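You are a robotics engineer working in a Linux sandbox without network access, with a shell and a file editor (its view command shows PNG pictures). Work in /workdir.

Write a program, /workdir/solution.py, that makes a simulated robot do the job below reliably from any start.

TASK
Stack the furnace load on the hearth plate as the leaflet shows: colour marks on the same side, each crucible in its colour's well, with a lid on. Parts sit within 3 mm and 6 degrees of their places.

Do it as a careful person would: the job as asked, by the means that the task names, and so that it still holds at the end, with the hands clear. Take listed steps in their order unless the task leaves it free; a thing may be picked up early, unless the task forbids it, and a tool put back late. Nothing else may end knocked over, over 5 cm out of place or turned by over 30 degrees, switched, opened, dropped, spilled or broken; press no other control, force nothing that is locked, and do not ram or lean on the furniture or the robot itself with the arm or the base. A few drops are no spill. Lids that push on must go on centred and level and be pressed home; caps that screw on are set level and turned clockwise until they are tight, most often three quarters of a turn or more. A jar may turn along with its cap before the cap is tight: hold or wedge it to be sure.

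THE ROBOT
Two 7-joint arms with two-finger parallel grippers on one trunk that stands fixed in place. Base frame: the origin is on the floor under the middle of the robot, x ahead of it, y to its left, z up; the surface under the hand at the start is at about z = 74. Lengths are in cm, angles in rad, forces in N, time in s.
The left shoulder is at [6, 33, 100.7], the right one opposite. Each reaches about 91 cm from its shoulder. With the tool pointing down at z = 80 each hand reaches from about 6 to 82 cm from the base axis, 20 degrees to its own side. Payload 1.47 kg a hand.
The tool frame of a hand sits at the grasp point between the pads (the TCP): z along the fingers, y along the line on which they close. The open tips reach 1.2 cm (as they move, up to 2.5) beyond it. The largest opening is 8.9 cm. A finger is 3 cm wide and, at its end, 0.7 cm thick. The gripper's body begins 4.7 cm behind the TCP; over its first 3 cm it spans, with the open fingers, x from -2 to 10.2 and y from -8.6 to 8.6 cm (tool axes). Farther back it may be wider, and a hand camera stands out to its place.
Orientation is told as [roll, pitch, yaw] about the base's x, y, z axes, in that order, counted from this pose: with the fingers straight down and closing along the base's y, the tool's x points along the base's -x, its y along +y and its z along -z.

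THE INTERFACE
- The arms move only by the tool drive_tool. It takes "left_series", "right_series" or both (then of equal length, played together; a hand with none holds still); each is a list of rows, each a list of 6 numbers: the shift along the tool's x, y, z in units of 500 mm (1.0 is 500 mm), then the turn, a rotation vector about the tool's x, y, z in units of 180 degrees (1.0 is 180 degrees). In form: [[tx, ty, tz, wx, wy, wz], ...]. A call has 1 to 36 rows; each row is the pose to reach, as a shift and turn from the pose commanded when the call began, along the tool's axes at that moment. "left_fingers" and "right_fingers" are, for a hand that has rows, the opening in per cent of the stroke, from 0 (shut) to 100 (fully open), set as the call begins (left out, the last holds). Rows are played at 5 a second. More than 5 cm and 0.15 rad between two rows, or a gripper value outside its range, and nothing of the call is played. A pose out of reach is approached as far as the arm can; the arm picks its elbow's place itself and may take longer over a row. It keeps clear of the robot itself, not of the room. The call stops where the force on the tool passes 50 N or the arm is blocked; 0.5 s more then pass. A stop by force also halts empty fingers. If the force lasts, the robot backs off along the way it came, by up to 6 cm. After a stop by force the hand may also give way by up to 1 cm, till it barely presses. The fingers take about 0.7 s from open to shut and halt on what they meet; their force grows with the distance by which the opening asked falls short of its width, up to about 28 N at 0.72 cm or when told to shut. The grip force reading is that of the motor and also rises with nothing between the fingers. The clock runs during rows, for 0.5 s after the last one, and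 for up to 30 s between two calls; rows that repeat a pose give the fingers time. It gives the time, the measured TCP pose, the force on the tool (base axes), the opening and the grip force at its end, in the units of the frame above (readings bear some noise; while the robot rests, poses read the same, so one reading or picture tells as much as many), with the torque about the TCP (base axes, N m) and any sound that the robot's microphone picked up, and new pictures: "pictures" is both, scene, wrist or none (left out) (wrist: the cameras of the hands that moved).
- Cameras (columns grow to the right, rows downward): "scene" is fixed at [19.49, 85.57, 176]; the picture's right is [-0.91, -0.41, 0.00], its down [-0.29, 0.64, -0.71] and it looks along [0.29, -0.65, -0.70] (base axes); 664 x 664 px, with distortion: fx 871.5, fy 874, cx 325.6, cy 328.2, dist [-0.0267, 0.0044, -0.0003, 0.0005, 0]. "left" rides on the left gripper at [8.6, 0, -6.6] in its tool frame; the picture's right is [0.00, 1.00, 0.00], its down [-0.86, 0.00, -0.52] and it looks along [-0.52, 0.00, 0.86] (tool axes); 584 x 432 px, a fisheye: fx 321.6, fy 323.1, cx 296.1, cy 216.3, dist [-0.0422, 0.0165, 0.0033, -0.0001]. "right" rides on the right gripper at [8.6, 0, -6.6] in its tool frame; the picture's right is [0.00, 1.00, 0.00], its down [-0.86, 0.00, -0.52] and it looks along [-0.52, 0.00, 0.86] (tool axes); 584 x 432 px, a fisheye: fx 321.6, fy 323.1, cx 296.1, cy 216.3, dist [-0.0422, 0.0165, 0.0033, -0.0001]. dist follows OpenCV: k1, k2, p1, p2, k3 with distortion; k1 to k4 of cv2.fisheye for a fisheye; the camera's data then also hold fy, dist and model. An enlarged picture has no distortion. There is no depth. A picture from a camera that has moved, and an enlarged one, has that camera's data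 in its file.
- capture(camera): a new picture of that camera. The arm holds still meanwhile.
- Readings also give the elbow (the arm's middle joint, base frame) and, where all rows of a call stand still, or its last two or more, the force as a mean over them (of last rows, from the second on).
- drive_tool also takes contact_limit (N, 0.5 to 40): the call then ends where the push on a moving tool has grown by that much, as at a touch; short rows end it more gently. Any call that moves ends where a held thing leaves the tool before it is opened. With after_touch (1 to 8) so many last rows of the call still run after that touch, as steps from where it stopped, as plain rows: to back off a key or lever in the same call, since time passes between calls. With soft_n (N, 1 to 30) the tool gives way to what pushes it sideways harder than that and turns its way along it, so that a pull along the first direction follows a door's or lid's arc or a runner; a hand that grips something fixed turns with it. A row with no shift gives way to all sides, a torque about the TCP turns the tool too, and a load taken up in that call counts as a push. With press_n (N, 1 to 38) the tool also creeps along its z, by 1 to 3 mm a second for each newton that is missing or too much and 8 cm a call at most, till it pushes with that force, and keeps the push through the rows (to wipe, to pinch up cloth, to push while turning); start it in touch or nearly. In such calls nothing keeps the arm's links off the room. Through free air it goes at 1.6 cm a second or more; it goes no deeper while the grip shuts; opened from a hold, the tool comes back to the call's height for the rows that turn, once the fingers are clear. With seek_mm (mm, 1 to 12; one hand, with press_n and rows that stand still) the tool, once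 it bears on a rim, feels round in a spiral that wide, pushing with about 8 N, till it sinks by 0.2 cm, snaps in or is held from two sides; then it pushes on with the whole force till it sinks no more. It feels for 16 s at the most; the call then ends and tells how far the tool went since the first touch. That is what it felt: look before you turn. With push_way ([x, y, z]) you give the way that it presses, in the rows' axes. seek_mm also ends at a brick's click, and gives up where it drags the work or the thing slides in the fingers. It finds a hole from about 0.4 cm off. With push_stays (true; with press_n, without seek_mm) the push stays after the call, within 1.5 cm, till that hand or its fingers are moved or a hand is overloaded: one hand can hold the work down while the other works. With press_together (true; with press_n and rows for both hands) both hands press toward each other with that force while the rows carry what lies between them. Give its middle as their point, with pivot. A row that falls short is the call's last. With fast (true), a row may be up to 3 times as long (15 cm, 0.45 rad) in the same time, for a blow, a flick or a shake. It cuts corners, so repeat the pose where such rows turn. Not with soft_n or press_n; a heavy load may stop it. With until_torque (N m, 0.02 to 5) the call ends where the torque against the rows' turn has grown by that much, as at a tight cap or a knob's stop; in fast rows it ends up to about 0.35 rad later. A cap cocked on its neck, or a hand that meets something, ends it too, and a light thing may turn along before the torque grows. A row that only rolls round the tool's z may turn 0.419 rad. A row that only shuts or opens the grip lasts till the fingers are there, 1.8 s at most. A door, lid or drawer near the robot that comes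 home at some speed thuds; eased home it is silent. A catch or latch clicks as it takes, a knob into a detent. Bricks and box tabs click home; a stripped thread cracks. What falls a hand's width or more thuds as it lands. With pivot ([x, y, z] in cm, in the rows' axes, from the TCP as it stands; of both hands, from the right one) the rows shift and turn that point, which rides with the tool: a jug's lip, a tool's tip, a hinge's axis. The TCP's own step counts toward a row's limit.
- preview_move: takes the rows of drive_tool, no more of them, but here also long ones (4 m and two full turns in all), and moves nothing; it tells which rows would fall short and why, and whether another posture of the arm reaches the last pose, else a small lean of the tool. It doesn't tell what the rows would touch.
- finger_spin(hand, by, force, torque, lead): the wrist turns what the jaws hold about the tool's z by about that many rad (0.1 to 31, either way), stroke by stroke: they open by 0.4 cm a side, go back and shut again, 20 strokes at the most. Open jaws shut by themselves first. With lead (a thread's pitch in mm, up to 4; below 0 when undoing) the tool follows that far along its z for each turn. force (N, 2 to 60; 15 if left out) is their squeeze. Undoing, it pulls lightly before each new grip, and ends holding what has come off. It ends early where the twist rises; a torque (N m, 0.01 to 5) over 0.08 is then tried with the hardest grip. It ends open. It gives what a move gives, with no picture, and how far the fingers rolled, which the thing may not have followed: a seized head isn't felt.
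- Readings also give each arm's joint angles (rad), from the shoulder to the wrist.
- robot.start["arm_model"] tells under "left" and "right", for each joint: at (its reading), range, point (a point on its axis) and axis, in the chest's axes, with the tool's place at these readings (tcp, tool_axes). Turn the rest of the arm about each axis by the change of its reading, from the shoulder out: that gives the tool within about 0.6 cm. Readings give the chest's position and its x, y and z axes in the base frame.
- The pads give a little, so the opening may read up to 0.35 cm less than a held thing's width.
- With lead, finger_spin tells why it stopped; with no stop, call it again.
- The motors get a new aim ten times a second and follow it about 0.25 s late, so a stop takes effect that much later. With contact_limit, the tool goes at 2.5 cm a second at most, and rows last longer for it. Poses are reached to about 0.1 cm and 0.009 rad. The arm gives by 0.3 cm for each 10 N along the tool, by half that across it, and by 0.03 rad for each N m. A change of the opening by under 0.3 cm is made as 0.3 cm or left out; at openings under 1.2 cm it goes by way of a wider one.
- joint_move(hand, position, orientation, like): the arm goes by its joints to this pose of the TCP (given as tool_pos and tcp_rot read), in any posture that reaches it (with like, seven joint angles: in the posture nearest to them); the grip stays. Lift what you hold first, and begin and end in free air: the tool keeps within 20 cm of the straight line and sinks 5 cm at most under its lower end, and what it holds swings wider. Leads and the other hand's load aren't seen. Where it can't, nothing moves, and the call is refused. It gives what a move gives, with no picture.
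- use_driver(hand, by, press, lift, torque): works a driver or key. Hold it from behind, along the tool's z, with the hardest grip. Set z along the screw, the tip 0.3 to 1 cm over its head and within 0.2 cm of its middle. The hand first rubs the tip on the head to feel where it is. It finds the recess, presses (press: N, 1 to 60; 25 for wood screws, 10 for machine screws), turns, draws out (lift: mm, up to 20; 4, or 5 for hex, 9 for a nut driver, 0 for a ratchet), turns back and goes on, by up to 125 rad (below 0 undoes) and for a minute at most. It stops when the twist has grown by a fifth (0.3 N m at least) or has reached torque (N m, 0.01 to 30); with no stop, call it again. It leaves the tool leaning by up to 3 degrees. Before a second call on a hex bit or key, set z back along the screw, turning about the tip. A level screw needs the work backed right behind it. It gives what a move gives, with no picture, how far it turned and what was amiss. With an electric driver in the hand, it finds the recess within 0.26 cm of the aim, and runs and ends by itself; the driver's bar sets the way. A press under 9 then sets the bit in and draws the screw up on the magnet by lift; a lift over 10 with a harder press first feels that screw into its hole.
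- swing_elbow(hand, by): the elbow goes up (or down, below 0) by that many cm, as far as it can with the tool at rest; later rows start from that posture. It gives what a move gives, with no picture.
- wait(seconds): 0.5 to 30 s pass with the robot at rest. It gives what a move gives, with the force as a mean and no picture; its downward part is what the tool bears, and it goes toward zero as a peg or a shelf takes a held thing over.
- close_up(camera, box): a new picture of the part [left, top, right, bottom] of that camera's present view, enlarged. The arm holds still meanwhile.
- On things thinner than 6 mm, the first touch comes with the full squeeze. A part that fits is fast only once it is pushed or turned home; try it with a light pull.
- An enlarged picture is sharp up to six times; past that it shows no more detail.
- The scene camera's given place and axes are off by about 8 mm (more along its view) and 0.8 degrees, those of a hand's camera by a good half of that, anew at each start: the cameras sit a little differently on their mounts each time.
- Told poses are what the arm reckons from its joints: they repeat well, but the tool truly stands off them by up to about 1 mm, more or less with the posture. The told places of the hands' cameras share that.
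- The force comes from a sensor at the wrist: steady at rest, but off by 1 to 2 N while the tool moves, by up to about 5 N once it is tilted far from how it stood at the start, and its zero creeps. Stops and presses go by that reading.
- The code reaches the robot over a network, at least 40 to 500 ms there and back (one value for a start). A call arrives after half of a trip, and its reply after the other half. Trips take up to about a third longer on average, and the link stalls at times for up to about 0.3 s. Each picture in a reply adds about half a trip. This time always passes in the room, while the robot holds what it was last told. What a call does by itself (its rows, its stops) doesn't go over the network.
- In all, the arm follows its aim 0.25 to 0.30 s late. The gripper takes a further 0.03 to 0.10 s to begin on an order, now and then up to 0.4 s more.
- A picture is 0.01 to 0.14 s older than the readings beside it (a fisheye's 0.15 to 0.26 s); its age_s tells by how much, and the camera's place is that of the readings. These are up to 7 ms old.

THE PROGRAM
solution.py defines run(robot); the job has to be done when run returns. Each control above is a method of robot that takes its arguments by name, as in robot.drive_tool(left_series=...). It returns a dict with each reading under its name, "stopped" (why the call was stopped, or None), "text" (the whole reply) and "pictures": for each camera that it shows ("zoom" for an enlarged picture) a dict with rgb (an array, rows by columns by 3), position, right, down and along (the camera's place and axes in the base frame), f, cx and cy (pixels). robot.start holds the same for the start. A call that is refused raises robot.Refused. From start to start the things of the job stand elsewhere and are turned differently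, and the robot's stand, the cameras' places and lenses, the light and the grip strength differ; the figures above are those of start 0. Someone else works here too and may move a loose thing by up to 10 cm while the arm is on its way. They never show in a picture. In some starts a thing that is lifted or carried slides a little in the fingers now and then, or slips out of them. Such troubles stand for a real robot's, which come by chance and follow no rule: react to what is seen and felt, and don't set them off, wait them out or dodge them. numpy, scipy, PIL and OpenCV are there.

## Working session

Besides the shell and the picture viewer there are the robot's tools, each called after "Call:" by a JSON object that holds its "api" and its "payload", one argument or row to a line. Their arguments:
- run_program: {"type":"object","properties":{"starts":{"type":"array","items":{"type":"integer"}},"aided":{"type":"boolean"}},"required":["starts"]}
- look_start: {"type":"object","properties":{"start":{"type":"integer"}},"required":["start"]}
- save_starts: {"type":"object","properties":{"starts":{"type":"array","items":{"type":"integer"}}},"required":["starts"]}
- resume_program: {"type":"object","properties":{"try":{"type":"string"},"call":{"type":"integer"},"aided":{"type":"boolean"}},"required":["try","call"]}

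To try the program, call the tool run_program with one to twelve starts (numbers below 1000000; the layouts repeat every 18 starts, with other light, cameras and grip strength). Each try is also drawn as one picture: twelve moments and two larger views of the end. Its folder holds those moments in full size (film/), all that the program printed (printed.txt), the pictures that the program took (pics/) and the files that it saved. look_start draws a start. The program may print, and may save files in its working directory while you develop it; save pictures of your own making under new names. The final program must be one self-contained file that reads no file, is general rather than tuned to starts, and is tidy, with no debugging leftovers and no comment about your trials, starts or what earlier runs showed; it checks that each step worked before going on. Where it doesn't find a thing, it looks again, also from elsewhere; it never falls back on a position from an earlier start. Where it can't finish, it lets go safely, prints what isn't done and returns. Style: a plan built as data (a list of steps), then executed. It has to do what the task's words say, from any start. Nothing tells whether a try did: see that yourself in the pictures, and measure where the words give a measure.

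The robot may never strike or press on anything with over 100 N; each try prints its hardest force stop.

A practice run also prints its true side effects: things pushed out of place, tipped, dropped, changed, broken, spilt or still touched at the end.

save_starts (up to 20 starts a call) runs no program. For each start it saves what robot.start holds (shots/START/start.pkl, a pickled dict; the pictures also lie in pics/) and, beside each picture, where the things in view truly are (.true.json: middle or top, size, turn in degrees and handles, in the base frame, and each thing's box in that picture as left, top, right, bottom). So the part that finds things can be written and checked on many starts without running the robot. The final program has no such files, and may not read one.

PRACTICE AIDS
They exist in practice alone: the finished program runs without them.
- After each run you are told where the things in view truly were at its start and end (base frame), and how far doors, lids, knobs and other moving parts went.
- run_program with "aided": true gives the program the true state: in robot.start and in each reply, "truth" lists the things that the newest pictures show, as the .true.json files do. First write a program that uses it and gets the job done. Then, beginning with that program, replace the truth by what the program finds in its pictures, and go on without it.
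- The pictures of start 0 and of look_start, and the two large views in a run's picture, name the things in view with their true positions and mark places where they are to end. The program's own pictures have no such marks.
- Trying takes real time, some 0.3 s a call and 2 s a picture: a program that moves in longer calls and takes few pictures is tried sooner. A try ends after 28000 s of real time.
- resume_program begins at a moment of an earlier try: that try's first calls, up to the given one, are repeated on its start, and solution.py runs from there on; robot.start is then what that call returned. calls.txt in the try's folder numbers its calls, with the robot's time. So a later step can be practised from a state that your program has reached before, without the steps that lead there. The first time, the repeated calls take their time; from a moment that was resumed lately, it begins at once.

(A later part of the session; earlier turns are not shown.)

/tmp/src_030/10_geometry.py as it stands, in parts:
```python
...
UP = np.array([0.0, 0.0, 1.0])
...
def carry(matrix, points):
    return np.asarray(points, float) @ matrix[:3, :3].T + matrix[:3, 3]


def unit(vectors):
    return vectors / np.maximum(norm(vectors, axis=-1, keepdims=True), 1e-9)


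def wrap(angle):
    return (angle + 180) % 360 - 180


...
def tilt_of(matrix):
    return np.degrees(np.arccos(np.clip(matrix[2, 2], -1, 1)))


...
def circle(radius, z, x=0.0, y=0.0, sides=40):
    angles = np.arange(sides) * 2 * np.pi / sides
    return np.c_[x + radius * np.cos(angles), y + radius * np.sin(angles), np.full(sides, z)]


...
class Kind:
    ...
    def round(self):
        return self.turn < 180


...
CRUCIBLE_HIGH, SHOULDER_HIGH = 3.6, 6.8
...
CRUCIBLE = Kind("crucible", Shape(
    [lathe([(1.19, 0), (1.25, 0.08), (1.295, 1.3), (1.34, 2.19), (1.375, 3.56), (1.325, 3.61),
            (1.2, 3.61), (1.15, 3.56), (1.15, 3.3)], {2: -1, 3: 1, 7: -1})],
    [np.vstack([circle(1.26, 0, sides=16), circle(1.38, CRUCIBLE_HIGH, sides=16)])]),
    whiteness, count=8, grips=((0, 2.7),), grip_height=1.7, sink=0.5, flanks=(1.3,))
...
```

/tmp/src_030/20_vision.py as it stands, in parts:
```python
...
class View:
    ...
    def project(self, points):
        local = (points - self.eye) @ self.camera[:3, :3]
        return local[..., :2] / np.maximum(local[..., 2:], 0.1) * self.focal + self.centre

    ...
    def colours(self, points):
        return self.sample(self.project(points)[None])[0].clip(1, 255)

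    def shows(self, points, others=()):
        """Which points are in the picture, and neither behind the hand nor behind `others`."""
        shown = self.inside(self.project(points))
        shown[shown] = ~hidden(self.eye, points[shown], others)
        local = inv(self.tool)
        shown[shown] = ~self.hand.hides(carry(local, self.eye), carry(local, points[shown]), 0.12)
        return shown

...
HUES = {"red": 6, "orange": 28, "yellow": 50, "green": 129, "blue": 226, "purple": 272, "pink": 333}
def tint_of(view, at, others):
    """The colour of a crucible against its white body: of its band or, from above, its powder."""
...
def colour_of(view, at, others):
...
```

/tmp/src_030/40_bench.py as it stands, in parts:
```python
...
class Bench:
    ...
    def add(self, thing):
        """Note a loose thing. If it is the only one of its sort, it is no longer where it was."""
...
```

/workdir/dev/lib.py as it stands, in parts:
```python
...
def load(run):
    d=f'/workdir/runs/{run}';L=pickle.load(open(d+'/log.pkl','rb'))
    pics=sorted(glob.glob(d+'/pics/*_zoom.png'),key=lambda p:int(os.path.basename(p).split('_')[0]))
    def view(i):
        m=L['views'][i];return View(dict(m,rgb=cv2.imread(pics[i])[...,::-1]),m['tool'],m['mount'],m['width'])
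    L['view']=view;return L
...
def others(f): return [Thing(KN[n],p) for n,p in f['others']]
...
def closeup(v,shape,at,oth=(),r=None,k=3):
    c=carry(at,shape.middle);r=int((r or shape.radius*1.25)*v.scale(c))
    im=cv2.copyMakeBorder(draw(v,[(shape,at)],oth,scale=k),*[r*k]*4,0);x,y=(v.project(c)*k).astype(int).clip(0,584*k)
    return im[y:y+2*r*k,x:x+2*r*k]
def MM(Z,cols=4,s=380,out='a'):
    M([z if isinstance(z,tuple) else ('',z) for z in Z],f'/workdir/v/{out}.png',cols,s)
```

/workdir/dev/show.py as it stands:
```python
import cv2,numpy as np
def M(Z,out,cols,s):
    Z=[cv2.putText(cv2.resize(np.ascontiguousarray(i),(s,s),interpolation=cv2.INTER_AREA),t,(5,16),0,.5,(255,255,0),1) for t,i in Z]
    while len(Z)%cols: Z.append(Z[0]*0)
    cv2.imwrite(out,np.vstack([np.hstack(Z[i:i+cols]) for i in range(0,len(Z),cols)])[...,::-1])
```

```bash
cd /workdir; cat src/10_geometry.py src/15_plan.py
```

```text
"""Stack the furnace load on the hearth plate, in the order of the leaflet.

Everything is found with the hand cameras, by fitting the edges of known shapes to enlarged
pictures. Lengths are in cm, angles in degrees; a pose is a 4 x 4 matrix in the base frame.
"""
from collections import Counter, deque
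from colorsys import rgb_to_hsv
from contextlib import suppress
from dataclasses import dataclass
from functools import lru_cache
from itertools import product

import cv2
import numpy as np
from numpy.linalg import inv, norm
from scipy.optimize import least_squares
from scipy.spatial import ConvexHull
from scipy.spatial.transform import Rotation


class Trouble(Exception):
    """A try at a step failed; a fresh look and another try may help."""


class Dropped(Trouble):
    """The load has left the fingers."""


class FellShort(Trouble):
    """The arm has not got as far as it was sent."""


# ---------------------------------------------------------------- poses

UP = np.array([0.0, 0.0, 1.0])
FLIP = np.diag([1.0, -1.0, -1.0, 1.0])


def rigid(at, rotation):
    matrix = np.eye(4)
    matrix[:3, :3], matrix[:3, 3] = rotation, at
    return matrix


def pose(at=(0, 0, 0), yaw=0, pitch=0, roll=0):
    return rigid(at, Rotation.from_euler("ZYX", [yaw, pitch, roll], degrees=True).as_matrix())


def tool_pose(at, yaw, lean=0, roll=0):
    """The camera stands out towards `yaw`; `lean` swings the fingers that way too."""
    return pose(at, yaw, -lean, roll) @ FLIP


def shifted(matrix, by):
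    return rigid(matrix[:3, 3] + by, matrix[:3, :3])


def raised(matrix, by):
    return shifted(matrix, UP * by)


def carry(matrix, points):
    return np.asarray(points, float) @ matrix[:3, :3].T + matrix[:3, 3]


def unit(vectors):
    return vectors / np.maximum(norm(vectors, axis=-1, keepdims=True), 1e-9)


def wrap(angle):
    return (angle + 180) % 360 - 180


def yaw_of(matrix):
    return np.degrees(np.arctan2(matrix[1, 0], matrix[0, 0]))


def tilt_of(matrix):
    return np.degrees(np.arccos(np.clip(matrix[2, 2], -1, 1)))


def lies(matrix):
    return tilt_of(matrix) > 50


def angle_between(a, b):
    return np.degrees(Rotation.from_matrix(a[:3, :3].T @ b[:3, :3]).magnitude())


def distance(a, b):
    return norm(a[:3, 3] - b[:3, 3])


# ---------------------------------------------------------------- shapes

def circle(radius, z, x=0.0, y=0.0, sides=40):
    angles = np.arange(sides) * 2 * np.pi / sides
    return np.c_[x + radius * np.cos(angles), y + radius * np.sin(angles), np.full(sides, z)]


def oblong(length, width, z, x=0.0, y=0.0):
    corners = np.array([[-1, -1, 0], [1, -1, 0], [1, 1, 0], [-1, 1, 0]])
    return corners * [length / 2, width / 2, 0] + [x, y, z]


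def cuboid(xs, ys, zs):
    return np.array(list(product(xs, ys, zs)), float)


def drum(radius, low, high, x=0.0, y=0.0):
    return np.vstack([circle(radius, z, x, y, sides=16) for z in (low, high)])


def along(starts, ends, side_a, side_b, mark, spacing=0.22, trim=0.12):
    """Edge samples, in rows of: point, tangent, normals of the two faces, mark, clearness."""
    rows = []
    for start, end, a, b in zip(starts, ends, side_a, side_b):
        length = norm(end - start)
        count = int(min(length / spacing, 12 + 1.5 * length))
        steps = np.linspace(trim, length - trim, count) / length if count > 1 else [0.5]
        rows += [np.r_[start + (end - start) * s, (end - start) / length, a, b, mark, 1]
                 for s in steps]
    return np.array(rows).reshape(-1, 14)


def loft(rings, marks=None, first=-UP, creased=False):
    """Edge samples of the surface through `rings`, which begins with a face normal to `first`.

    An edge shows where it is an outline. The rings in `marks` show anyway: +1 where the surface
    turns brighter there, -1 where it turns darker. So do the edges between rings, if `creased`.
    """
    marks = marks or {}
    sides = len(rings[0])
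    faces = [np.tile(first, (sides, 1))]
    faces += [unit(np.cross(np.roll(low, -1, 0) - low, high - low))
              for low, high in zip(rings, rings[1:])]
    faces.append(np.tile(UP, (sides, 1)))
    edges = [along(ring, np.roll(ring, -1, 0), faces[i + 1], faces[i], marks.get(i, 0))
             for i, ring in enumerate(rings)]
    for low, high, face in zip(rings, rings[1:], faces[1:]):
        if norm(high[0] - low[0]) > 0.4:
            edges.append(along(low, high, np.roll(face, 1, 0), face, creased))
    return np.vstack(edges)


def lathe(profile, marks=None, first=-UP):
    return loft([circle(radius, z) for radius, z in profile], marks, first)


def inlay(outline):
    return loft([np.asarray(outline, float)], {0: -1}, first=UP)


def faint(edges):
    """Edges that help where they show, but may well not show."""
    return np.c_[edges[:, :13], np.zeros(len(edges))]


def planes_of(points):
    return np.unique(ConvexHull(points).equations.round(4), axis=0)


def thinned(points, spacing):
    """The indices of one point for each cell of that size."""
    return np.unique((points / spacing).round(), axis=0, return_index=True)[1]


def skin_of(corners):
    """Points spread over a convex lump, its corners among them."""
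    weights = np.array([(a, b, 8 - a - b) for a in range(9) for b in range(9 - a)]) / 8
    points = (weights @ corners[ConvexHull(corners).simplices]).reshape(-1, 3)
    spacing = max(0.6, np.ptp(corners, axis=0).max() / 8)
    return np.vstack([corners, points[thinned(points, spacing)]])


class Shape:
    """Edges for the cameras, and convex lumps for hiding and colliding."""

    def __init__(self, edges, lumps):
        self.edges = np.vstack(edges) if edges else None
        self.planes = [planes_of(lump) for lump in lumps]
        self.corners = np.vstack(lumps)
        self.skin = np.vstack([skin_of(lump) for lump in lumps])
        self.middle = (self.corners.min(0) + self.corners.max(0)) / 2
        self.radius = norm(self.corners - self.middle, axis=1).max()

    def depth(self, points):
        """About how far outside the shape these points of its own frame are."""
        return np.min([(points @ p[:, :3].T + p[:, 3]).max(-1) for p in self.planes], axis=0)

    def hides(self, eye, points, grown):
        hidden = np.zeros(len(points), bool)
        for planes in self.planes:
            start = planes[:, :3] @ eye + planes[:, 3] - grown
            slope = (points - eye) @ planes[:, :3].T
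            cross = -start / np.where(abs(slope) < 1e-9, 1e-9, slope)
            enter = np.where(slope < 0, cross, 0).max(1)
            hidden |= (0 < enter) & (enter < np.where(slope >= 0, cross, 1).min(1).clip(max=1))
        return hidden

    def outline(self, eye):
        """The edge samples that `eye` sees: points, tangents with the body left, clearness."""
        points, tangents, marks = self.edges[:, :3], self.edges[:, 3:6], self.edges[:, 12]
        left = (self.edges[:, 6:9] * (eye - points)).sum(1) > 0
        right = (self.edges[:, 9:12] * (eye - points)).sum(1) > 0
        signs = np.where(left & right, marks, left.astype(float) - right)
        shown = signs != 0
        shown[shown] = ~self.hides(eye, points[shown], -0.08)
        return points[shown], (tangents * signs[:, None])[shown], self.edges[shown, 13] > 0


def tip_length(width):
    """How far the finger tips reach beyond the TCP: they swing on links as they shut."""
    return np.sqrt(5.33 ** 2 - ((width - 1.9) / 2) ** 2) - 2.84


@lru_cache(maxsize=None)
def gripper(width):
    """The hand in its tool frame: body, plug, camera, wrist and the two fingers."""
    tip, half = tip_length(width), width / 2
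    lumps = [cuboid((-2.7, 2.7), (-5.1, 5.1), (-15, -4.4)),
             cuboid((-5, -2.7), (-1.8, 1.8), (-11.5, -7.3)),
             cuboid((6.5, 10.3), (-1.4, 1.4), (-9.5, -5.2)), drum(4.7, -28, -15)]
    finger = [np.vstack([cuboid((-across, across), (0, 0.7), (-back,))
                         for across, back in ((1.2, 0), (1.49, 0.12), (1.6, 0.4), (1.6, 4))]),
              cuboid((-0.8, 0.8), (0.7, 1.4), (-4, -0.85)),
              cuboid((-1.5, 1.5), (0.2, 1.7), (-6.5, -4)),
              np.vstack([cuboid((-1, 1), (1.7,), (-7, -4.2)), cuboid((-1, 1), (4.5,), (-9, -6))])]
    return Shape([], lumps + [(lump + [0, half, tip]) * [1, side, 1]
                              for lump in finger for side in (-1, 1)])


@lru_cache(maxsize=None)
def sweep(width):
    """Points on the hand and between its fingers, where nothing but the part may be."""
    skin = gripper(width).skin
    return np.vstack([skin, skin[skin[:, 2] > -3] * [1, 0, 1]])


# ---------------------------------------------------------------- the parts

def whiteness(image):
    return image.min(-1)


def redness(image):
    return image[..., 0]


def tealness(image):
    return image[..., 1:].min(-1) - image[..., 0]


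@dataclass(eq=False)
class Kind:
    """A sort of thing, and how it is handled."""
    name: str
    shape: Shape
    key: callable           # the mix of colours in which it stands out bright
    count: int = 1          # how many there are
    turn: int = 15          # it is the same when turned by this angle
    grips: tuple = ()       # ways to hold it: yaw of the tool, width between the pads
    grip_height: float = 0  # where on it the pads end
    leeway: float = 1.1     # how much wider the fingers open to go round it
    rise: float = 1.5       # how far it can slide up between the fingers
    sink: float = 0         # how deep it goes into its place
    flanks: tuple = ()      # if it can fall over: how high its axis lies, for each of the grips

    @property
    def round(self):
        return self.turn < 180


WELLS = (-7.2, -2.4, 2.4, 7.2)
LOWER_TIER = ("red", "green", "yellow", "blue")
UPPER_TIER = ("black", "pink", "purple", "orange")
SLOTS = (-11.6, 11.6)
PEG = (0.0, -3.5, 0.0)
MARK_Y = -2.1
PLATE_THICK, SHELF_THICK = 2.0, 1.1
CRUCIBLE_HIGH, SHOULDER_HIGH = 3.6, 6.8


def board(length, width, thick, details, seen_up_to=np.inf):
    """A flat thing, whose outline is seen up to some y. Its origin is the middle of its top."""
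    rim = oblong(length, width, 0)
    outline = along(rim, np.roll(rim, -1, 0), [UP] * 4,
                    [(0, -1, 0), (1, 0, 0), (0, 1, 0), (-1, 0, 0)], 1, trim=0.5)
    return Shape([outline[outline[:, 1] < seen_up_to], *details],
                 [cuboid((-length / 2, length / 2), (-width / 2, width / 2), (-thick, 0))])


def wells_and_slots(slot):
    """The details of the plate and of the shelf. Their colour marks lie towards -y."""
    return ([inlay(circle(1.35, -0.06, x)) for x in WELLS]
            + [inlay(oblong(1.8, 0.9, 0.01, x, MARK_Y)) for x in WELLS]
            + [inlay(oblong(*slot, 0, x)) for x in SLOTS])


ARROWS = [inlay([(x - 1.26, -2.82, 0), (x, -4.47, 0), (x + 1.26, -2.82, 0)]) for x in (-8.5, 8.5)]
LEAFLET = Kind("leaflet", board(42, 29.7, 0.3, [], seen_up_to=-6), whiteness, turn=360)
PLATE = Kind("plate", board(28, 10, PLATE_THICK, wells_and_slots((1.69, 3.89)) + ARROWS),
             redness, turn=360)
SHELF = Kind("shelf", board(27, 5.4, SHELF_THICK, wells_and_slots((1.09, 2.48))), redness,
             turn=360, grips=((0, 5.4), (180, 5.4)), grip_height=-0.92, leeway=0.9, sink=0.9)
POST = [oblong(1.6, 3.8, 0), oblong(1.6, 3.8, SHOULDER_HIGH)]
TENON = [oblong(1.0, 2.4, SHOULDER_HIGH), oblong(1.0, 2.4, 7.55), oblong(0.7, 2.1, 7.7)]
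PROP_LUMPS = [np.vstack(POST), cuboid((-0.5, 0.5), (-1.2, 1.2), (SHOULDER_HIGH, 7.7))]
PROP = Kind("prop", Shape([loft(POST, {1: 1}), faint(loft(TENON, first=UP))], PROP_LUMPS), redness,
            count=2, turn=180, grips=((90, 1.6), (0, 3.8)), grip_height=4.4, sink=0.8,
            flanks=(1.9, 0.8))
# On a prop that lies, the tenon stands out and tells one end from the other.
LYING_PROP = Shape([loft(POST, {0: 1, 1: 1}, creased=True), loft(TENON, first=UP)], PROP_LUMPS)
CRUCIBLE = Kind("crucible", Shape(
    [lathe([(1.19, 0), (1.25, 0.08), (1.295, 1.3), (1.34, 2.19), (1.375, 3.56), (1.325, 3.61),
            (1.2, 3.61), (1.15, 3.56), (1.15, 3.3)], {2: -1, 3: 1, 7: -1})],
    [np.vstack([circle(1.26, 0, sides=16), circle(1.38, CRUCIBLE_HIGH, sides=16)])]),
    whiteness, count=8, grips=((0, 2.7),), grip_height=1.7, sink=0.5, flanks=(1.3,))
KNOB = faint(lathe([(0.605, 0.97), (0.605, 1.81), (0.545, 1.92)], {0: -1}, first=UP))
LID_LUMPS = [drum(1.09, 0, 0.62), drum(1.5, 0.62, 0.92), drum(0.6, 0.92, 1.9)]
LID = Kind("lid", Shape(
    [faint(lathe([(0.98, 0), (1.09, 0.12), (1.09, 0.66)])),
     lathe([(1.485, 0.66), (1.485, 0.87), (0.6, 0.97)]), KNOB], LID_LUMPS),
    whiteness, count=8, grips=((0, 1.2),), grip_height=1.1, leeway=1.7, rise=0.3, sink=0.62)
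# Against a white crucible, only the upper edge of a lid's brim shows.
SEATED_LID = Shape([lathe([(1.485, 0.85), (1.485, 0.87), (0.6, 0.97)]), KNOB], LID_LUMPS)
RING = Kind("ring", Shape(
    [lathe([(0.95, 0), (1.0, 0.05), (1.0, 0.85), (0.95, 0.9), (0.55, 0.9), (0.47, 0.82),
            (0.47, 0.6)], {2: 1})],
    [drum(1.0, 0, 0.9)]),
    tealness, grips=((0, 2.0),), grip_height=0.2, sink=0.7)


@dataclass(eq=False)
class Thing:
    kind: Kind
    pose: np.ndarray
    colour: str = None
    misses: int = 0     # how often the fingers have failed to take it

    @property
    def middle(self):
        return carry(self.pose, self.kind.shape.middle)

    @property
    def heights(self):
        return carry(self.pose, self.kind.shape.corners)[:, 2]

    @property
    def lying(self):
        return lies(self.pose)

    def gap(self, points):
        """About how far the nearest of these points is from the thing, up to 3 cm."""
        near = points[norm(points - self.middle, axis=1) < self.kind.shape.radius + 3]
        return self.kind.shape.depth(carry(inv(self.pose), near)).min(initial=3)


# ---------------------------------------------------------------- the plan

@dataclass(eq=False)
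class Place:
    """Where a part belongs: on `base`, at the pose `seat` in the frame of that base."""
    name: str
    kind: Kind
    base: str
    seat: np.ndarray
    colour: str = None

    def takes(self, thing):
        return thing.kind is self.kind and thing.colour == self.colour


@dataclass
class Step:
    name: str
    action: str     # a method of Worker
    arguments: tuple = ()


FIND_PLATE = "find the plate"


def tier(base, colours):
    crucibles = [Place(f"{colour} crucible", CRUCIBLE, base, pose((x, 0, -CRUCIBLE.sink)), colour)
                 for colour, x in zip(colours, WELLS)]
    on_top = pose((0, 0, CRUCIBLE_HIGH - LID.sink))
    lids = [Place(f"lid of the {place.name}", LID, place.name, on_top) for place in crucibles]
    return crucibles + lids


def make_plan():
    props = [Place(f"{which} prop", PROP, "plate", pose((x, 0, -PROP.sink)))
             for which, x in zip(("first", "second"), SLOTS)]
    ring = Place("firing ring", RING, "plate", pose(PEG))
    shelf = Place("shelf", SHELF, "plate", pose((0, 0, SHOULDER_HIGH - PROP.sink + SHELF_THICK)))
    lower, upper = [*props, ring, *tier("plate", LOWER_TIER)], [shelf, *tier("shelf", UPPER_TIER)]
    return [Step("turn the wrists to the front", "unfold"),
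            Step(FIND_PLATE, "survey"),
            Step("calibrate the left camera", "calibrate", (0,)),
            Step("calibrate the right camera", "calibrate", (1,)),
            Step("find the parts", "take_stock"),
            *[Step(place.name, "put", (place,)) for place in lower],
            Step("inspect the lower tier", "survey"),
            *[Step(place.name, "put", (place,)) for place in upper],
            Step("inspect the upper tier", "survey"),
            Step("take the hands away", "withdraw")]
```

```bash
cd /workdir; cat > dev/t70.py <<'E'
import sys; sys.path.insert(0,'dev')
from lib import *
L=load('030_start100')
Z=[]
for n in (82,83,84,86):
    v=L['view'](n)
    Z.append((f'v{n}',v.image.clip(0,255).astype(np.uint8)))
    F=[f for f in L['fits'] if f['view']==n and f['kind']=='crucible' and norm(f['pose'][:2,3]-[69.8,22.9])<1.5]
    for f in F: print(n,f['who'][:4],f['pose'][:3,3],round(f['support'],2),round(f['share'],2),tint_of(v,f['pose'],others(f)), colour_of(v,f['pose'],others(f)))
    f=F[0]
    Z.append((f'v{n}',closeup(v,CRUCIBLE.shape,f['pose'],others(f))))
MM(Z,4,400)
E
python3 dev/t70.py
```

```text
82 ['measure', 'recognise', 'refresh', 'approach'] [69.75  22.932 74.584] 0.9 1.0 [0.34  0.318 0.284] None
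82 ['measure', 'recognise', 'refresh', 'approach'] [69.701 22.941 74.446] 0.87 1.0 [0.377 0.359 0.329] None
82 ['measure', 'recognise', 'discover', 'refresh'] [69.753 22.93  74.594] 0.92 1.0 [0.34  0.318 0.284] None
82 ['measure', 'recognise', 'discover', 'refresh'] [69.702 22.94  74.455] 0.87 1.0 [0.386 0.368 0.339] None
83 ['measure', 'recognise', 'discover', 'refresh'] [69.828 22.891 74.655] 0.78 1.0 [0.165 0.141 0.129] black
83 ['measure', 'recognise', 'discover', 'refresh'] [69.874 22.885 74.255] 0.78 1.0 [0.162 0.14  0.128] black
83 ['measure', 'recognise', 'discover', 'refresh'] [69.791 22.851 74.604] 0.77 1.0 [0.166 0.142 0.129] black
83 ['measure', 'recognise', 'discover', 'refresh'] [69.793 22.85  74.748] 0.76 1.0 [0.166 0.142 0.129] black
83 ['measure', 'recognise', 'discover', 'refresh'] [69.776 22.795 74.719] 0.76 1.0 [0.167 0.142 0.129] black
83 ['measure', 'recognise', 'discover', 'refresh'] [70.226 22.797 74.634] 0.57 1.0 [0.18  0.152 0.141] black
83 ['measure', 'recognise', 'discover', 'refresh'] [69.935 22.897 74.616] 0.54 1.0 [0.171 0.146 0.139] black
83 ['measure', 'recognise', 'discover', 'refresh'] [70.024 23.061 74.598] 0.57 1.0 [0.173 0.146 0.134] black
84 ['measure', 'recognise', 'refresh', 'approach'] [69.74  22.936 74.551] 0.93 1.0 [0.315 0.288 0.259] None
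84 ['measure', 'recognise', 'refresh', 'approach'] [69.697 22.943 74.445] 0.89 1.0 [0.36  0.34  0.315] None
84 ['measure', 'recognise', 'discover', 'refresh'] [69.743 22.934 74.563] 0.94 1.0 [0.31  0.282 0.253] None
84 ['measure', 'recognise', 'discover', 'refresh'] [69.696 22.943 74.443] 0.89 1.0 [0.36  0.34  0.315] None
86 ['measure', 'recognise', 'refresh', 'approach'] [69.744 22.951 74.592] 0.94 1.0 [0.307 0.289 0.254] None
86 ['measure', 'recognise', 'refresh', 'approach'] [69.697 22.96  74.471] 0.9 1.0 [0.355 0.34  0.31 ] None
86 ['measure', 'recognise', 'discover', 'refresh'] [69.742 22.952 74.589] 0.93 1.0 [0.311 0.293 0.259] None
86 ['measure', 'recognise', 'discover', 'refresh'] [69.696 22.96  74.47 ] 0.9 1.0 [0.355 0.34  0.31 ] None
```

View /workdir/v/a.png

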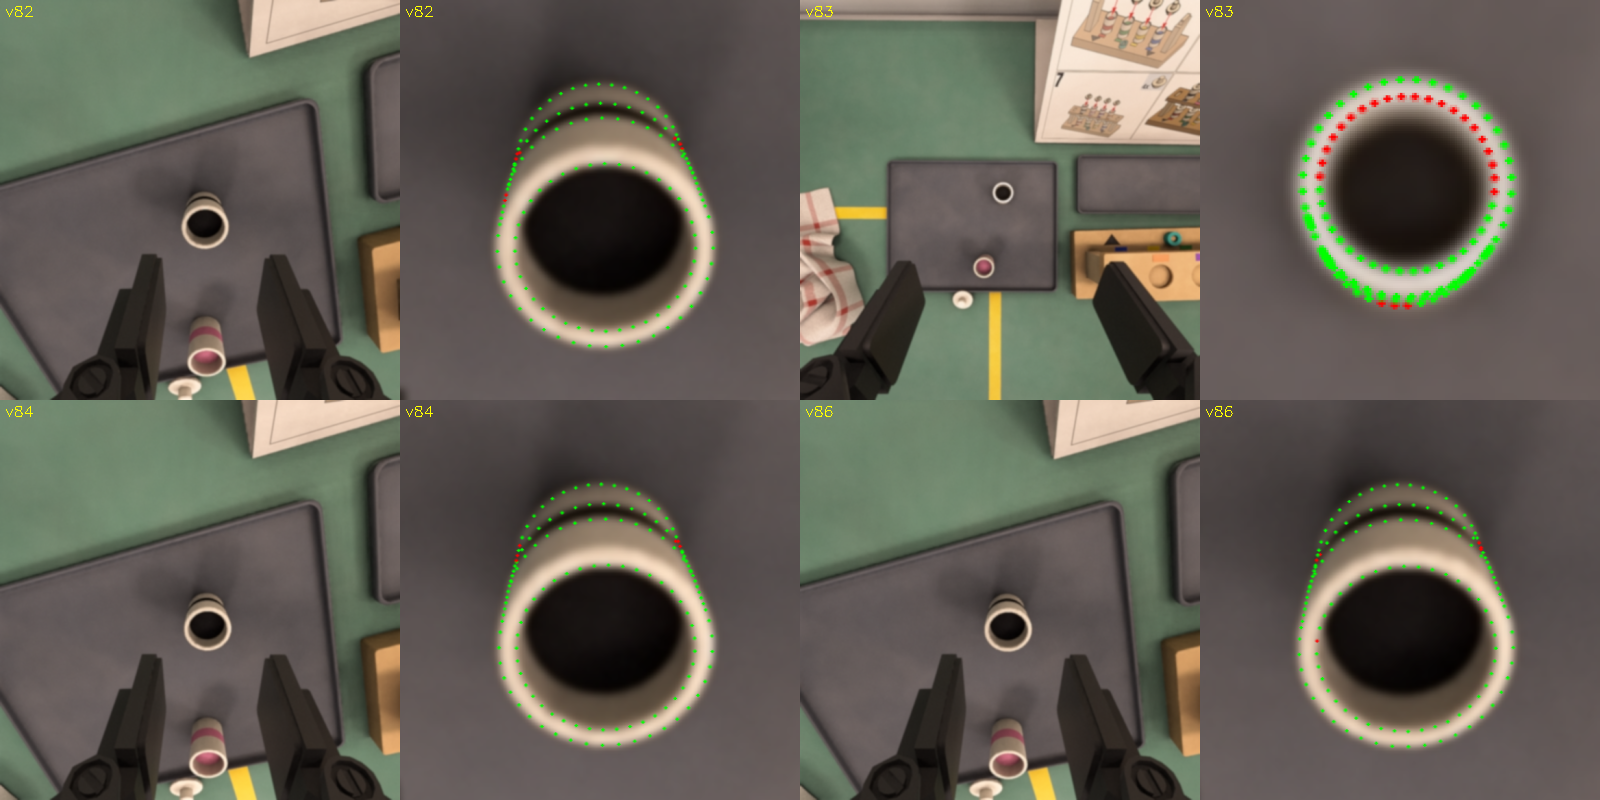

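```bash
cd /workdir; ls runs | awk -F_ '{print $1}' | uniq -c | tail -12; ls runs/030_start100; ls shots | head -30 | tr '\n' ' '; cat > dev/t71.py <<'E'
import sys; sys.path.insert(0,'dev')
from lib import *
def both(view, at, others):
    eye = carry(inv(at), view.eye)
    angles = np.arctan2(eye[1], eye[0]) + np.linspace(-0.9, 0.9, 9)
    facing = np.c_[np.cos(angles), np.sin(angles), 0 * angles]
    below, band, above = (carry(at, facing * 1.3 + UP * z) for z in (0.8, 1.75, 2.7))
    shown = view.shows(band, others) & view.shows(above, others)
    px=norm(view.project(band) - view.project(above), axis=1).mean()
    a=b=None
    if shown.sum() >= 3:
        lower = view.colours(below) * view.shows(below, others)[:, None]
        white = np.maximum(view.colours(above), lower)
        a=np.median((view.colours(band) / white)[shown], axis=0)
    powder = carry(at, circle(0.3, 2.7, sides=8))
    s=norm(unit(eye)[:2])
    if view.shows(powder, others).all():
        rim = view.colours(carry(at, circle(1.25, CRUCIBLE_HIGH)))
        b=np.median(view.colours(powder), axis=0) / np.percentile(rim, 80, axis=0)
    return px,s,a,b
R=[]
for d in sorted(glob.glob('runs/03*')+glob.glob('runs/029*')+glob.glob('runs/028*')):
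    if not os.path.exists(d+'/log.pkl'): continue
    run=os.path.basename(d);L=load(run);cur=None
    seen=set()
    for i,f in enumerate(L['fits']):
        if f['kind']!='crucible' or 'recognise' not in f['who'] or f['support']<0.65 or f['share']<0.55: continue
        key=(f['view'],*np.round(f['pose'][:2,3]/1.0))
        if key in seen: continue
        seen.add(key)
        if cur!=f['view']: cur=f['view'];v=L['view'](cur)
        R.append((run,i,f['view'],f['pose'],f['support'],f['who'][2],*both(v,f['pose'],others(f))))
pickle.dump(R,open('/tmp/tints.pkl','wb'));print(len(R))
E
time python3 dev/t71.py
```

```text
      4 019
      6 020
      3 021
      3 022
     12 023
      5 024
      4 025
      5 026
      4 027
      4 028
     12 029
     12 030
calls.txt
film
film.png
log.pkl
out.txt
pics
printed.txt
solution.py
0 1 10 11 12 13 14 15 16 17 2 3 4 5 6 7 8 9 1809
real	0m29.198s
user	0m28.233s
sys	0m0.939s
```

```bash
cd /workdir; cat > dev/t72.py <<'E'
import sys; sys.path.insert(0,'dev')
from lib import *
R=pickle.load(open('/tmp/tints.pkl','rb'))
def name(t):
    if t is None: return '-'
    if np.ptp(t)<.15: return 'black' if t.max()<.26 else 'grey'
    hue=360*rgb_to_hsv(*t)[0]; return min(HUES,key=lambda n:abs(wrap(hue-HUES[n])))
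C=Counter()
for r in R:
    run,i,vw,p,s,who,px,sl,a,b=r
    C[(name(a) if px>5.5 else 'x',name(b) if sl<.55 else 'x')]+=1
for k,n in sorted(C.items()):print(k,n)
print()
for r in R:
    run,i,vw,p,s,who,px,sl,a,b=r
    na,nb=name(a) if px>5.5 else 'x',name(b) if sl<.55 else 'x'
    if (na=='grey' and run!='030_start100') or (na not in('x','-','grey') and nb not in('x','-',na)) or (na in 'x-' and nb=='grey'): print(run,vw,p[:3,3].round(1),'t%d'%tilt_of(p),round(s,2),who,'px%.1f sl%.2f'%(px,sl),a,b,na,nb)
print('black bands')
B=[(r[6],r[8].max()) for r in R if r[8] is not None and r[6]>5.5 and name(r[8])=='black']
B=np.array(B)
for lo,hi in((5.5,7),(7,9),(9,12),(12,99)):
    m=(B[:,0]>lo)&(B[:,0]<=hi);print(lo,hi,m.sum(),np.percentile(B[m,1],[50,90,100]) if m.any() else '')
print('sat')
for n in HUES:
    for j,ok in((8,lambda r:r[6]>5.5),(9,lambda r:r[7]<.55)):
        T=[r[j] for r in R if r[j] is not None and ok(r) and name(r[j])==n]
        h=[wrap(360*rgb_to_hsv(*t)[0]-HUES[n]) for t in T]
        print(n,j,len(T),np.percentile([np.ptp(t) for t in T],[0,2,10,50]),np.percentile(h,[0,2,50,98,100]).round())
E
python3 dev/t72.py | cut -c1-190 | head -150
```

```text
('black', 'black') 50
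('black', 'grey') 1
('black', 'x') 66
('blue', 'blue') 37
('blue', 'x') 27
('green', 'green') 48
('green', 'x') 43
('grey', 'black') 64
('grey', 'x') 13
('orange', 'orange') 132
('orange', 'x') 59
('pink', 'pink') 47
('pink', 'x') 137
('purple', 'purple') 64
('purple', 'x') 43
('red', 'red') 57
('red', 'x') 45
('x', '-') 3
('x', 'black') 140
('x', 'blue') 53
('x', 'green') 59
('x', 'grey') 103
('x', 'orange') 79
('x', 'pink') 265
('x', 'purple') 58
('x', 'red') 47
('x', 'yellow') 32
('yellow', 'x') 4
('yellow', 'yellow') 33

028_start14 12 [58.8 34.  74.6] t0 0.66 discover px1.6 sl0.19 [0.601 0.593 0.592] [1.034 1.049 1.062] x grey
028_start14 12 [54.2 26.4 74.2] t0 0.68 discover px1.6 sl0.19 [0.444 0.445 0.429] [0.813 0.794 0.768] x grey
028_start14 12 [53.6 26.5 74.2] t15 0.8 discover px0.6 sl0.10 [0.854 0.868 0.858] [0.717 0.674 0.634] x grey
028_start14 12 [69.8 32.6 74.2] t0 0.67 discover px2.9 sl0.31 [0.32  0.317 0.325] [1.001 1.013 1.026] x grey
028_start14 12 [70.4 32.5 74.2] t12 0.68 discover px1.8 sl0.21 [0.52  0.514 0.513] [1.012 1.021 1.031] x grey
028_start14 13 [ 58.1 -27.3  74.6] t0 0.66 discover px1.0 sl0.13 [0.752 0.747 0.737] [1.038 1.075 1.111] x grey
028_start14 13 [ 71.  -14.6  74.8] t29 0.67 discover px0.7 sl0.10 [0.855 0.854 0.854] [0.872 0.854 0.827] x grey
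028_start14 34 [93.6 24.8 76. ] t97 0.72 discover px9.4 sl0.99 [0.963 0.969 0.959] [1.397 1.319 1.336] grey x
028_start14 34 [54.6 55.8 75.5] t90 0.7 discover px9.1 sl0.99 [0.827 0.687 0.686] [0.894 0.901 0.89 ] grey x
028_start14 34 [51.4 54.4 75.8] t88 0.66 discover px9.2 sl0.99 [0.844 0.696 0.701] [1.012 1.024 1.016] grey x
028_start14 34 [51.2 54.8 75.4] t88 0.68 discover px9.1 sl0.99 [0.843 0.696 0.7  ] [1.013 1.031 1.021] grey x
028_start14 51 [54.6 55.6 75.8] t87 0.72 discover px9.2 sl1.00 [0.857 0.715 0.711] [0.96  0.964 0.944] grey x
028_start14 51 [54.5 55.9 75.3] t84 0.69 discover px9.1 sl1.00 [0.858 0.719 0.72 ] [0.963 0.965 0.952] grey x
028_start14 51 [51.2 55.  75.8] t92 0.65 discover px9.2 sl1.00 [0.86  0.722 0.726] [0.935 0.993 0.976] grey x
028_start17 12 [64.4 28.  74.5] t0 0.66 discover px1.1 sl0.14 [0.679 0.679 0.685] [1.031 1.037 1.044] x grey
028_start17 12 [64.7 28.1 74. ] t4 0.7 discover px0.5 sl0.08 [0.884 0.884 0.887] [1.04  1.039 1.035] x grey
028_start17 12 [58.9 33.4 74.5] t0 0.74 discover px1.4 sl0.17 [0.664 0.689 0.678] [0.985 0.987 0.989] x grey
028_start17 12 [58.9 33.6 74.4] t4 0.76 discover px0.6 sl0.09 [0.85  0.862 0.855] [0.995 0.995 0.992] x grey
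028_start17 13 [ 62.  -30.8  74.1] t0 0.77 discover px0.5 sl0.08 [0.896 0.896 0.896] [1.027 1.025 1.012] x grey
028_start17 13 [ 62.5 -30.8  74.1] t9 0.81 discover px0.5 sl0.08 [0.874 0.871 0.865] [1.037 1.047 1.044] x grey
028_start17 16 [60.8 54.7 74.4] t7 0.67 discover px6.1 sl0.56 [0.909 0.902 0.897] [0.984 0.884 0.872] grey x
028_start17 40 [58.9 33.2 75.8] t102 0.7 discover px9.4 sl0.99 [0.346 0.48  0.452] [0.528 0.706 1.146] grey x
028_start17 56 [59.1 33.8 74.5] t0 0.74 discover px1.0 sl0.14 [0.614 0.608 0.606] [0.92  0.911 0.899] x grey
028_start17 70 [ 82.5 -18.2  75.7] t96 0.66 discover px8.6 sl0.82 [0.914 0.905 0.906] None grey x
028_start5 11 [ 71.6 -14.2  74.6] t28 0.74 discover px0.6 sl0.09 [0.857 0.849 0.84 ] [0.833 0.803 0.759] x grey
028_start5 11 [ 71.2 -14.5  74.7] t28 0.74 discover px0.6 sl0.09 [0.852 0.848 0.844] [0.828 0.8   0.76 ] x grey
028_start5 11 [ 64.9 -14.3  74.6] t21 0.7 discover px0.5 sl0.08 [0.847 0.84  0.831] [0.868 0.849 0.825] x grey
028_start5 12 [57.1 32.6 74.6] t0 0.71 discover px1.4 sl0.17 [0.659 0.649 0.647] [1.029 1.033 1.042] x grey
028_start5 12 [64.5 27.3 74.5] t0 0.68 discover px1.1 sl0.14 [0.733 0.73  0.73 ] [1.018 1.026 1.027] x grey
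028_start5 12 [64.5 27.3 74.1] t0 0.78 discover px1.1 sl0.14 [0.715 0.712 0.709] [1.019 1.023 1.024] x grey
028_start5 12 [64.8 27.5 74.1] t6 0.77 discover px0.5 sl0.08 [0.895 0.89  0.889] [1.05  1.049 1.047] x grey
028_start5 13 [ 58.9 -27.2  74.5] t0 0.77 discover px0.6 sl0.09 [0.828 0.82  0.809] [1.041 1.052 1.061] x grey
028_start5 13 [ 58.5 -27.   74.1] t7 0.79 discover px0.5 sl0.08 [0.845 0.842 0.837] [1.04  1.041 1.035] x grey
028_start9 13 [ 65.  -34.2  74.6] t13 0.66 discover px0.5 sl0.08 [0.886 0.884 0.881] [1.074 1.075 1.076] x grey
028_start9 13 [ 71.6 -40.2  74.7] t23 0.66 discover px0.7 sl0.10 [0.846 0.836 0.828] [0.955 0.936 0.908] x grey
028_start9 13 [ 71.2 -40.6  74.7] t23 0.67 discover px0.7 sl0.10 [0.833 0.825 0.819] [0.951 0.934 0.906] x grey
028_start9 13 [ 71.2 -33.9  74.6] t15 0.65 discover px0.7 sl0.09 [0.802 0.793 0.791] [0.962 0.947 0.923] x grey
028_start9 31 [70.8 12.7 76. ] t94 0.66 discover px9.6 sl1.00 [0.288 0.285 0.319] None grey x
028_start9 31 [70.7 16.3 75.9] t88 0.65 discover px9.7 sl0.99 [0.284 0.282 0.318] [0.945 0.961 0.959] grey x
028_start9 31 [54.2  9.6 75.9] t88 0.74 discover px9.7 sl0.99 [0.932 0.931 0.926] [0.474 0.669 1.206] grey x
029_start101 11 [76.6 12.9 74.8] t31 0.69 discover px0.7 sl0.09 [0.862 0.861 0.862] [0.875 0.869 0.842] x grey
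029_start101 12 [66.1 26.4 74.6] t0 0.67 discover px1.6 sl0.19 [0.647 0.64  0.642] [1.026 1.032 1.032] x grey
029_start101 13 [ 67.5 -28.3  74.6] t0 0.65 discover px1.9 sl0.22 [0.5   0.485 0.478] [1.011 1.031 1.046] x grey
029_start101 13 [ 67.8 -28.1  74.6] t9 0.65 discover px0.4 sl0.07 [0.875 0.871 0.869] [1.052 1.056 1.048] x grey
029_start103 13 [ 74.9 -41.1  74.7] t29 0.69 discover px0.7 sl0.10 [0.84  0.829 0.825] [0.875 0.834 0.802] x grey
029_start104 11 [ 65.  -14.7  74.7] t22 0.69 discover px0.7 sl0.09 [0.783 0.762 0.748] [0.889 0.845 0.813] x grey
029_start104 12 [58.8 33.9 74.6] t0 0.65 discover px1.5 sl0.18 [0.672 0.662 0.657] [1.031 1.049 1.073] x grey
029_start104 12 [58.9 34.6 74.5] t14 0.71 discover px0.5 sl0.07 [0.889 0.883 0.879] [1.074 1.079 1.073] x grey
029_start104 12 [54.1 26.3 74.2] t0 0.66 discover px1.6 sl0.19 [0.53  0.518 0.506] [0.864 0.849 0.834] x grey
029_start104 13 [ 58.1 -27.3  74.6] t0 0.77 discover px0.7 sl0.10 [0.808 0.799 0.787] [1.03  1.064 1.082] x grey
029_start105 11 [64.9 12.7 74.6] t15 0.73 discover px1.0 sl0.12 [0.767 0.762 0.762] [0.932 0.928 0.916] x grey
029_start105 13 [ 64.1 -28.   74.6] t0 0.65 discover px1.1 sl0.14 [0.715 0.706 0.699] [1.013 1.016 1.025] x grey
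029_start105 13 [ 70.8 -34.3  74.2] t16 0.65 discover px0.4 sl0.07 [0.918 0.916 0.912] [0.976 0.952 0.92 ] x grey
029_start105 13 [ 70.7 -34.8  74.2] t19 0.69 discover px0.7 sl0.10 [0.853 0.847 0.848] [1.004 0.985 0.979] x grey
029_start106 13 [ 59.4 -38.3  74.7] t15 0.68 discover px0.5 sl0.08 [0.895 0.883 0.88 ] [1.052 1.037 1.032] x grey
029_start106 13 [ 71.1 -31.2  74.7] t15 0.7 discover px0.4 sl0.06 [0.92  0.917 0.913] [1.024 1.008 0.99 ] x grey
029_start107 12 [58.8 33.6 74.6] t4 0.66 discover px0.8 sl0.11 [0.854 0.858 0.844] [1.016 1.033 1.03 ] x grey
029_start107 12 [64.3 28.1 74.6] t0 0.67 discover px0.9 sl0.13 [0.788 0.78  0.778] [1.027 1.054 1.063] x grey
029_start107 13 [ 61.9 -30.7  74.2] t0 0.69 discover px0.6 sl0.09 [0.832 0.822 0.812] [1.025 1.026 1.041] x grey
029_start107 13 [ 62.5 -30.8  74.2] t9 0.71 discover px0.5 sl0.08 [0.845 0.841 0.832] [1.028 1.034 1.069] x grey
029_start108 12 [54.2 14.1 74.8] t18 0.73 discover px2.0 sl0.22 [0.513 0.515 0.488] [0.845 0.829 0.807] x grey
029_start108 13 [ 58.1 -36.9  74.7] t0 0.67 discover px1.9 sl0.22 [0.483 0.463 0.442] [1.027 1.047 1.082] x grey
029_start108 13 [ 58.2 -37.7  74.6] t15 0.68 discover px0.5 sl0.08 [0.853 0.85  0.844] [1.073 1.078 1.065] x grey
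029_start109 12 [53.9 17.1 74.5] t10 0.66 discover px5.3 sl0.53 [0.21  0.264 0.238] [1.003 1.035 1.044] x grey
029_start109 12 [53.4 15.9 74.6] t20 0.7 discover px0.6 sl0.08 [0.872 0.87  0.865] [0.945 0.959 0.946] x grey
029_start109 12 [53.6 26.8 74.5] t0 0.72 discover px1.7 sl0.20 [0.523 0.534 0.51 ] [1.113 1.13  1.139] x grey
029_start109 12 [52.9 26.9 74.6] t16 0.71 discover px0.6 sl0.09 [0.88  0.893 0.884] [0.966 0.949 0.948] x grey
029_start109 12 [53.3 26.5 74.6] t9 0.7 discover px0.7 sl0.10 [0.813 0.823 0.808] [1.101 1.079 1.084] x grey
029_start109 13 [ 64.3 -29.   74.5] t0 0.68 discover px1.0 sl0.13 [0.697 0.694 0.687] [1.    1.009 1.008] x grey
029_start109 13 [ 65.  -29.   74.1] t12 0.74 discover px0.5 sl0.08 [0.883 0.878 0.874] [1.028 1.033 1.029] x grey
029_start109 13 [ 70.8 -35.5  74.2] t16 0.76 discover px0.8 sl0.11 [0.765 0.759 0.749] [0.973 0.967 0.961] x grey
029_start110 12 [68.3 27.6 74.5] t13 0.66 discover px0.5 sl0.08 [0.885 0.886 0.885] [1.03  1.028 1.026] x grey
029_start110 12 [54.2 34.6 74.1] t0 0.65 discover px2.2 sl0.25 [0.421 0.425 0.427] [0.926 0.921 0.911] x grey
029_start111 13 [ 56.4 -35.7  74.6] t12 0.68 discover px0.6 sl0.09 [0.872 0.87  0.867] [1.095 1.096 1.104] x grey
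029_start111 13 [ 69.2 -28.9  74.6] t15 0.68 discover px0.6 sl0.09 [0.876 0.874 0.87 ] [1.075 1.068 1.061] x grey
029_start111 13 [ 69.2 -29.5  74.6] t15 0.66 discover px0.6 sl0.09 [0.897 0.894 0.89 ] [1.069 1.065 1.06 ] x grey
030_start100 12 [53.8 29.3 74.3] t10 0.66 discover px0.8 sl0.11 [0.857 0.854 0.848] [0.948 0.939 0.916] x grey
030_start102 13 [ 63.3 -36.9  74.1] t15 0.66 discover px0.5 sl0.08 [0.851 0.842 0.826] [1.025 1.021 1.016] x grey
030_start112 13 [ 59.3 -36.9  74.3] t6 0.68 discover px0.6 sl0.09 [0.876 0.867 0.859] [1.023 1.026 1.039] x grey
030_start112 13 [ 59.8 -37.1  74.3] t11 0.69 discover px0.7 sl0.10 [0.856 0.843 0.829] [1.018 1.018 1.038] x grey
030_start113 11 [ 65.2 -14.2  74.8] t22 0.67 discover px0.8 sl0.11 [0.81  0.81  0.806] [0.907 0.899 0.88 ] x grey
030_start113 11 [ 71.5 -14.2  74.8] t27 0.71 discover px0.8 sl0.10 [0.843 0.838 0.836] [0.902 0.888 0.86 ] x grey
030_start113 12 [64.6 27.3 74.7] t0 0.68 discover px1.1 sl0.15 [0.689 0.685 0.689] [1.018 1.021 1.031] x grey
030_start113 12 [57.2 32.6 74.7] t0 0.7 discover px1.3 sl0.16 [0.65  0.648 0.649] [1.029 1.033 1.035] x grey
030_start113 13 [ 58.8 -27.1  74.7] t0 0.68 discover px0.6 sl0.09 [0.868 0.867 0.862] [1.107 1.116 1.132] x grey
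030_start113 13 [ 58.4 -27.   74.8] t7 0.66 discover px0.6 sl0.09 [0.875 0.874 0.872] [1.111 1.118 1.121] x grey
030_start114 12 [59.7 30.3 74.2] t5 0.65 discover px0.5 sl0.08 [0.911 0.912 0.909] [1.036 1.035 1.059] x grey
030_start114 12 [59.9 30.7 74.2] t9 0.68 discover px0.5 sl0.08 [0.889 0.889 0.89 ] [1.035 1.034 1.067] x grey
030_start114 13 [ 58.1 -32.7  74.5] t0 0.7 discover px0.8 sl0.11 [0.761 0.756 0.738] [1.007 1.006 1.016] x grey
030_start115 12 [63.8 26.5 74.6] t0 0.69 discover px1.0 sl0.13 [0.772 0.776 0.777] [1.019 1.045 1.052] x grey
030_start115 12 [64.2 26.6 74.2] t6 0.74 discover px0.5 sl0.08 [0.891 0.891 0.891] [1.05  1.074 1.073] x grey
030_start115 12 [69.8 30.3 74.7] t14 0.69 discover px0.7 sl0.10 [0.834 0.834 0.84 ] [1.053 1.057 1.051] x grey
030_start115 13 [ 63.6 -36.6  74.6] t0 0.68 discover px2.1 sl0.23 [0.402 0.392 0.379] [1.    1.024 1.035] x grey
030_start116 12 [54.1 26.4 74.6] t0 0.73 discover px1.8 sl0.21 [0.493 0.517 0.486] [1.087 1.105 1.116] x grey
030_start116 12 [53.7 26.6 74.7] t10 0.77 discover px0.9 sl0.13 [0.788 0.799 0.789] [1.106 1.114 1.12 ] x grey
030_start116 13 [ 63.8 -30.1  74.2] t0 0.69 discover px0.9 sl0.12 [0.71  0.708 0.693] [1.    0.996 1.02 ] x grey
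030_start116 13 [ 71.1 -35.4  74.2] t14 0.69 discover px1.7 sl0.19 [0.475 0.467 0.451] [0.916 0.909 0.911] x grey
030_start116 13 [ 71.1 -36.1  74.3] t19 0.65 discover px0.6 sl0.09 [0.84  0.843 0.834] [0.938 0.932 0.916] x grey
030_start116 39 [ 60.2 -43.6  74.7] t3 0.65 discover px10.1 sl0.53 [0.068 0.061 0.061] [1.159 1.16  1.189] black grey
030_start117 12 [54.9 43.1 74.7] t24 0.65 discover px1.0 sl0.12 [0.94  0.898 0.9  ] [0.777 0.799 0.785] x grey
030_start117 13 [ 65.1 -33.9  74.2] t8 0.66 discover px0.6 sl0.09 [0.882 0.88  0.877] [1.072 1.068 1.071] x grey
030_start117 13 [ 71.7 -40.4  74.4] t23 0.67 discover px0.8 sl0.11 [0.829 0.829 0.826] [0.93  0.919 0.898] x grey
030_start117 13 [ 71.3 -40.9  74.4] t24 0.65 discover px0.8 sl0.11 [0.852 0.85  0.851] [0.933 0.918 0.886] x grey
030_start118 12 [53.6 28.7 74.6] t14 0.73 discover px0.6 sl0.09 [0.885 0.898 0.891] [0.747 0.707 0.675] x grey
030_start118 13 [ 58.3 -38.1  74.6] t0 0.66 discover px2.1 sl0.25 [0.389 0.37  0.356] [1.01  1.032 1.063] x grey
030_start118 13 [ 58.4 -38.8  74.2] t13 0.68 discover px0.5 sl0.08 [0.852 0.843 0.835] [1.    0.999 0.978] x grey
030_start118 13 [ 69.9 -31.   74.7] t9 0.78 discover px0.9 sl0.12 [0.743 0.725 0.718] [1.002 1.009 1.016] x grey
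030_start119 11 [76.2 13.4 74.8] t26 0.65 discover px1.6 sl0.18 [0.563 0.544 0.528] [0.857 0.839 0.818] x grey
030_start119 12 [66.1 26.3 74.6] t0 0.67 discover px1.6 sl0.19 [0.573 0.556 0.548] [1.017 1.028 1.041] x grey
030_start119 13 [ 68.4 -28.3  74.2] t15 0.69 discover px0.5 sl0.08 [0.874 0.859 0.845] [1.019 1.02  1.032] x grey
030_start119 13 [ 62.4 -41.1  74.3] t17 0.68 discover px0.6 sl0.09 [0.841 0.823 0.813] [1.003 0.985 0.987] x grey
030_start120 13 [ 63.4 -36.1  74.7] t0 0.68 discover px1.8 sl0.22 [0.479 0.462 0.446] [1.014 1.032 1.042] x grey
030_start120 13 [ 63.4 -36.6  74.6] t10 0.67 discover px0.5 sl0.08 [0.888 0.879 0.873] [1.042 1.032 1.028] x grey
030_start121 13 [ 68.  -34.   74.6] t0 0.7 discover px2.2 sl0.25 [0.457 0.443 0.433] [1.005 1.028 1.052] x grey
030_start121 13 [ 68.5 -34.1  74.6] t12 0.66 discover px0.5 sl0.08 [0.856 0.852 0.843] [1.033 1.032 1.027] x grey
030_start121 13 [ 68.4 -34.6  74.6] t15 0.69 discover px0.5 sl0.08 [0.863 0.855 0.847] [1.046 1.04  1.031] x grey
030_start121 13 [ 74.7 -41.1  74.8] t26 0.71 discover px0.7 sl0.10 [0.845 0.843 0.837] [0.89  0.873 0.846] x grey
black bands
5.5 7 19 [0.116 0.211 0.245]
7 9 32 [0.061 0.105 0.208]
```

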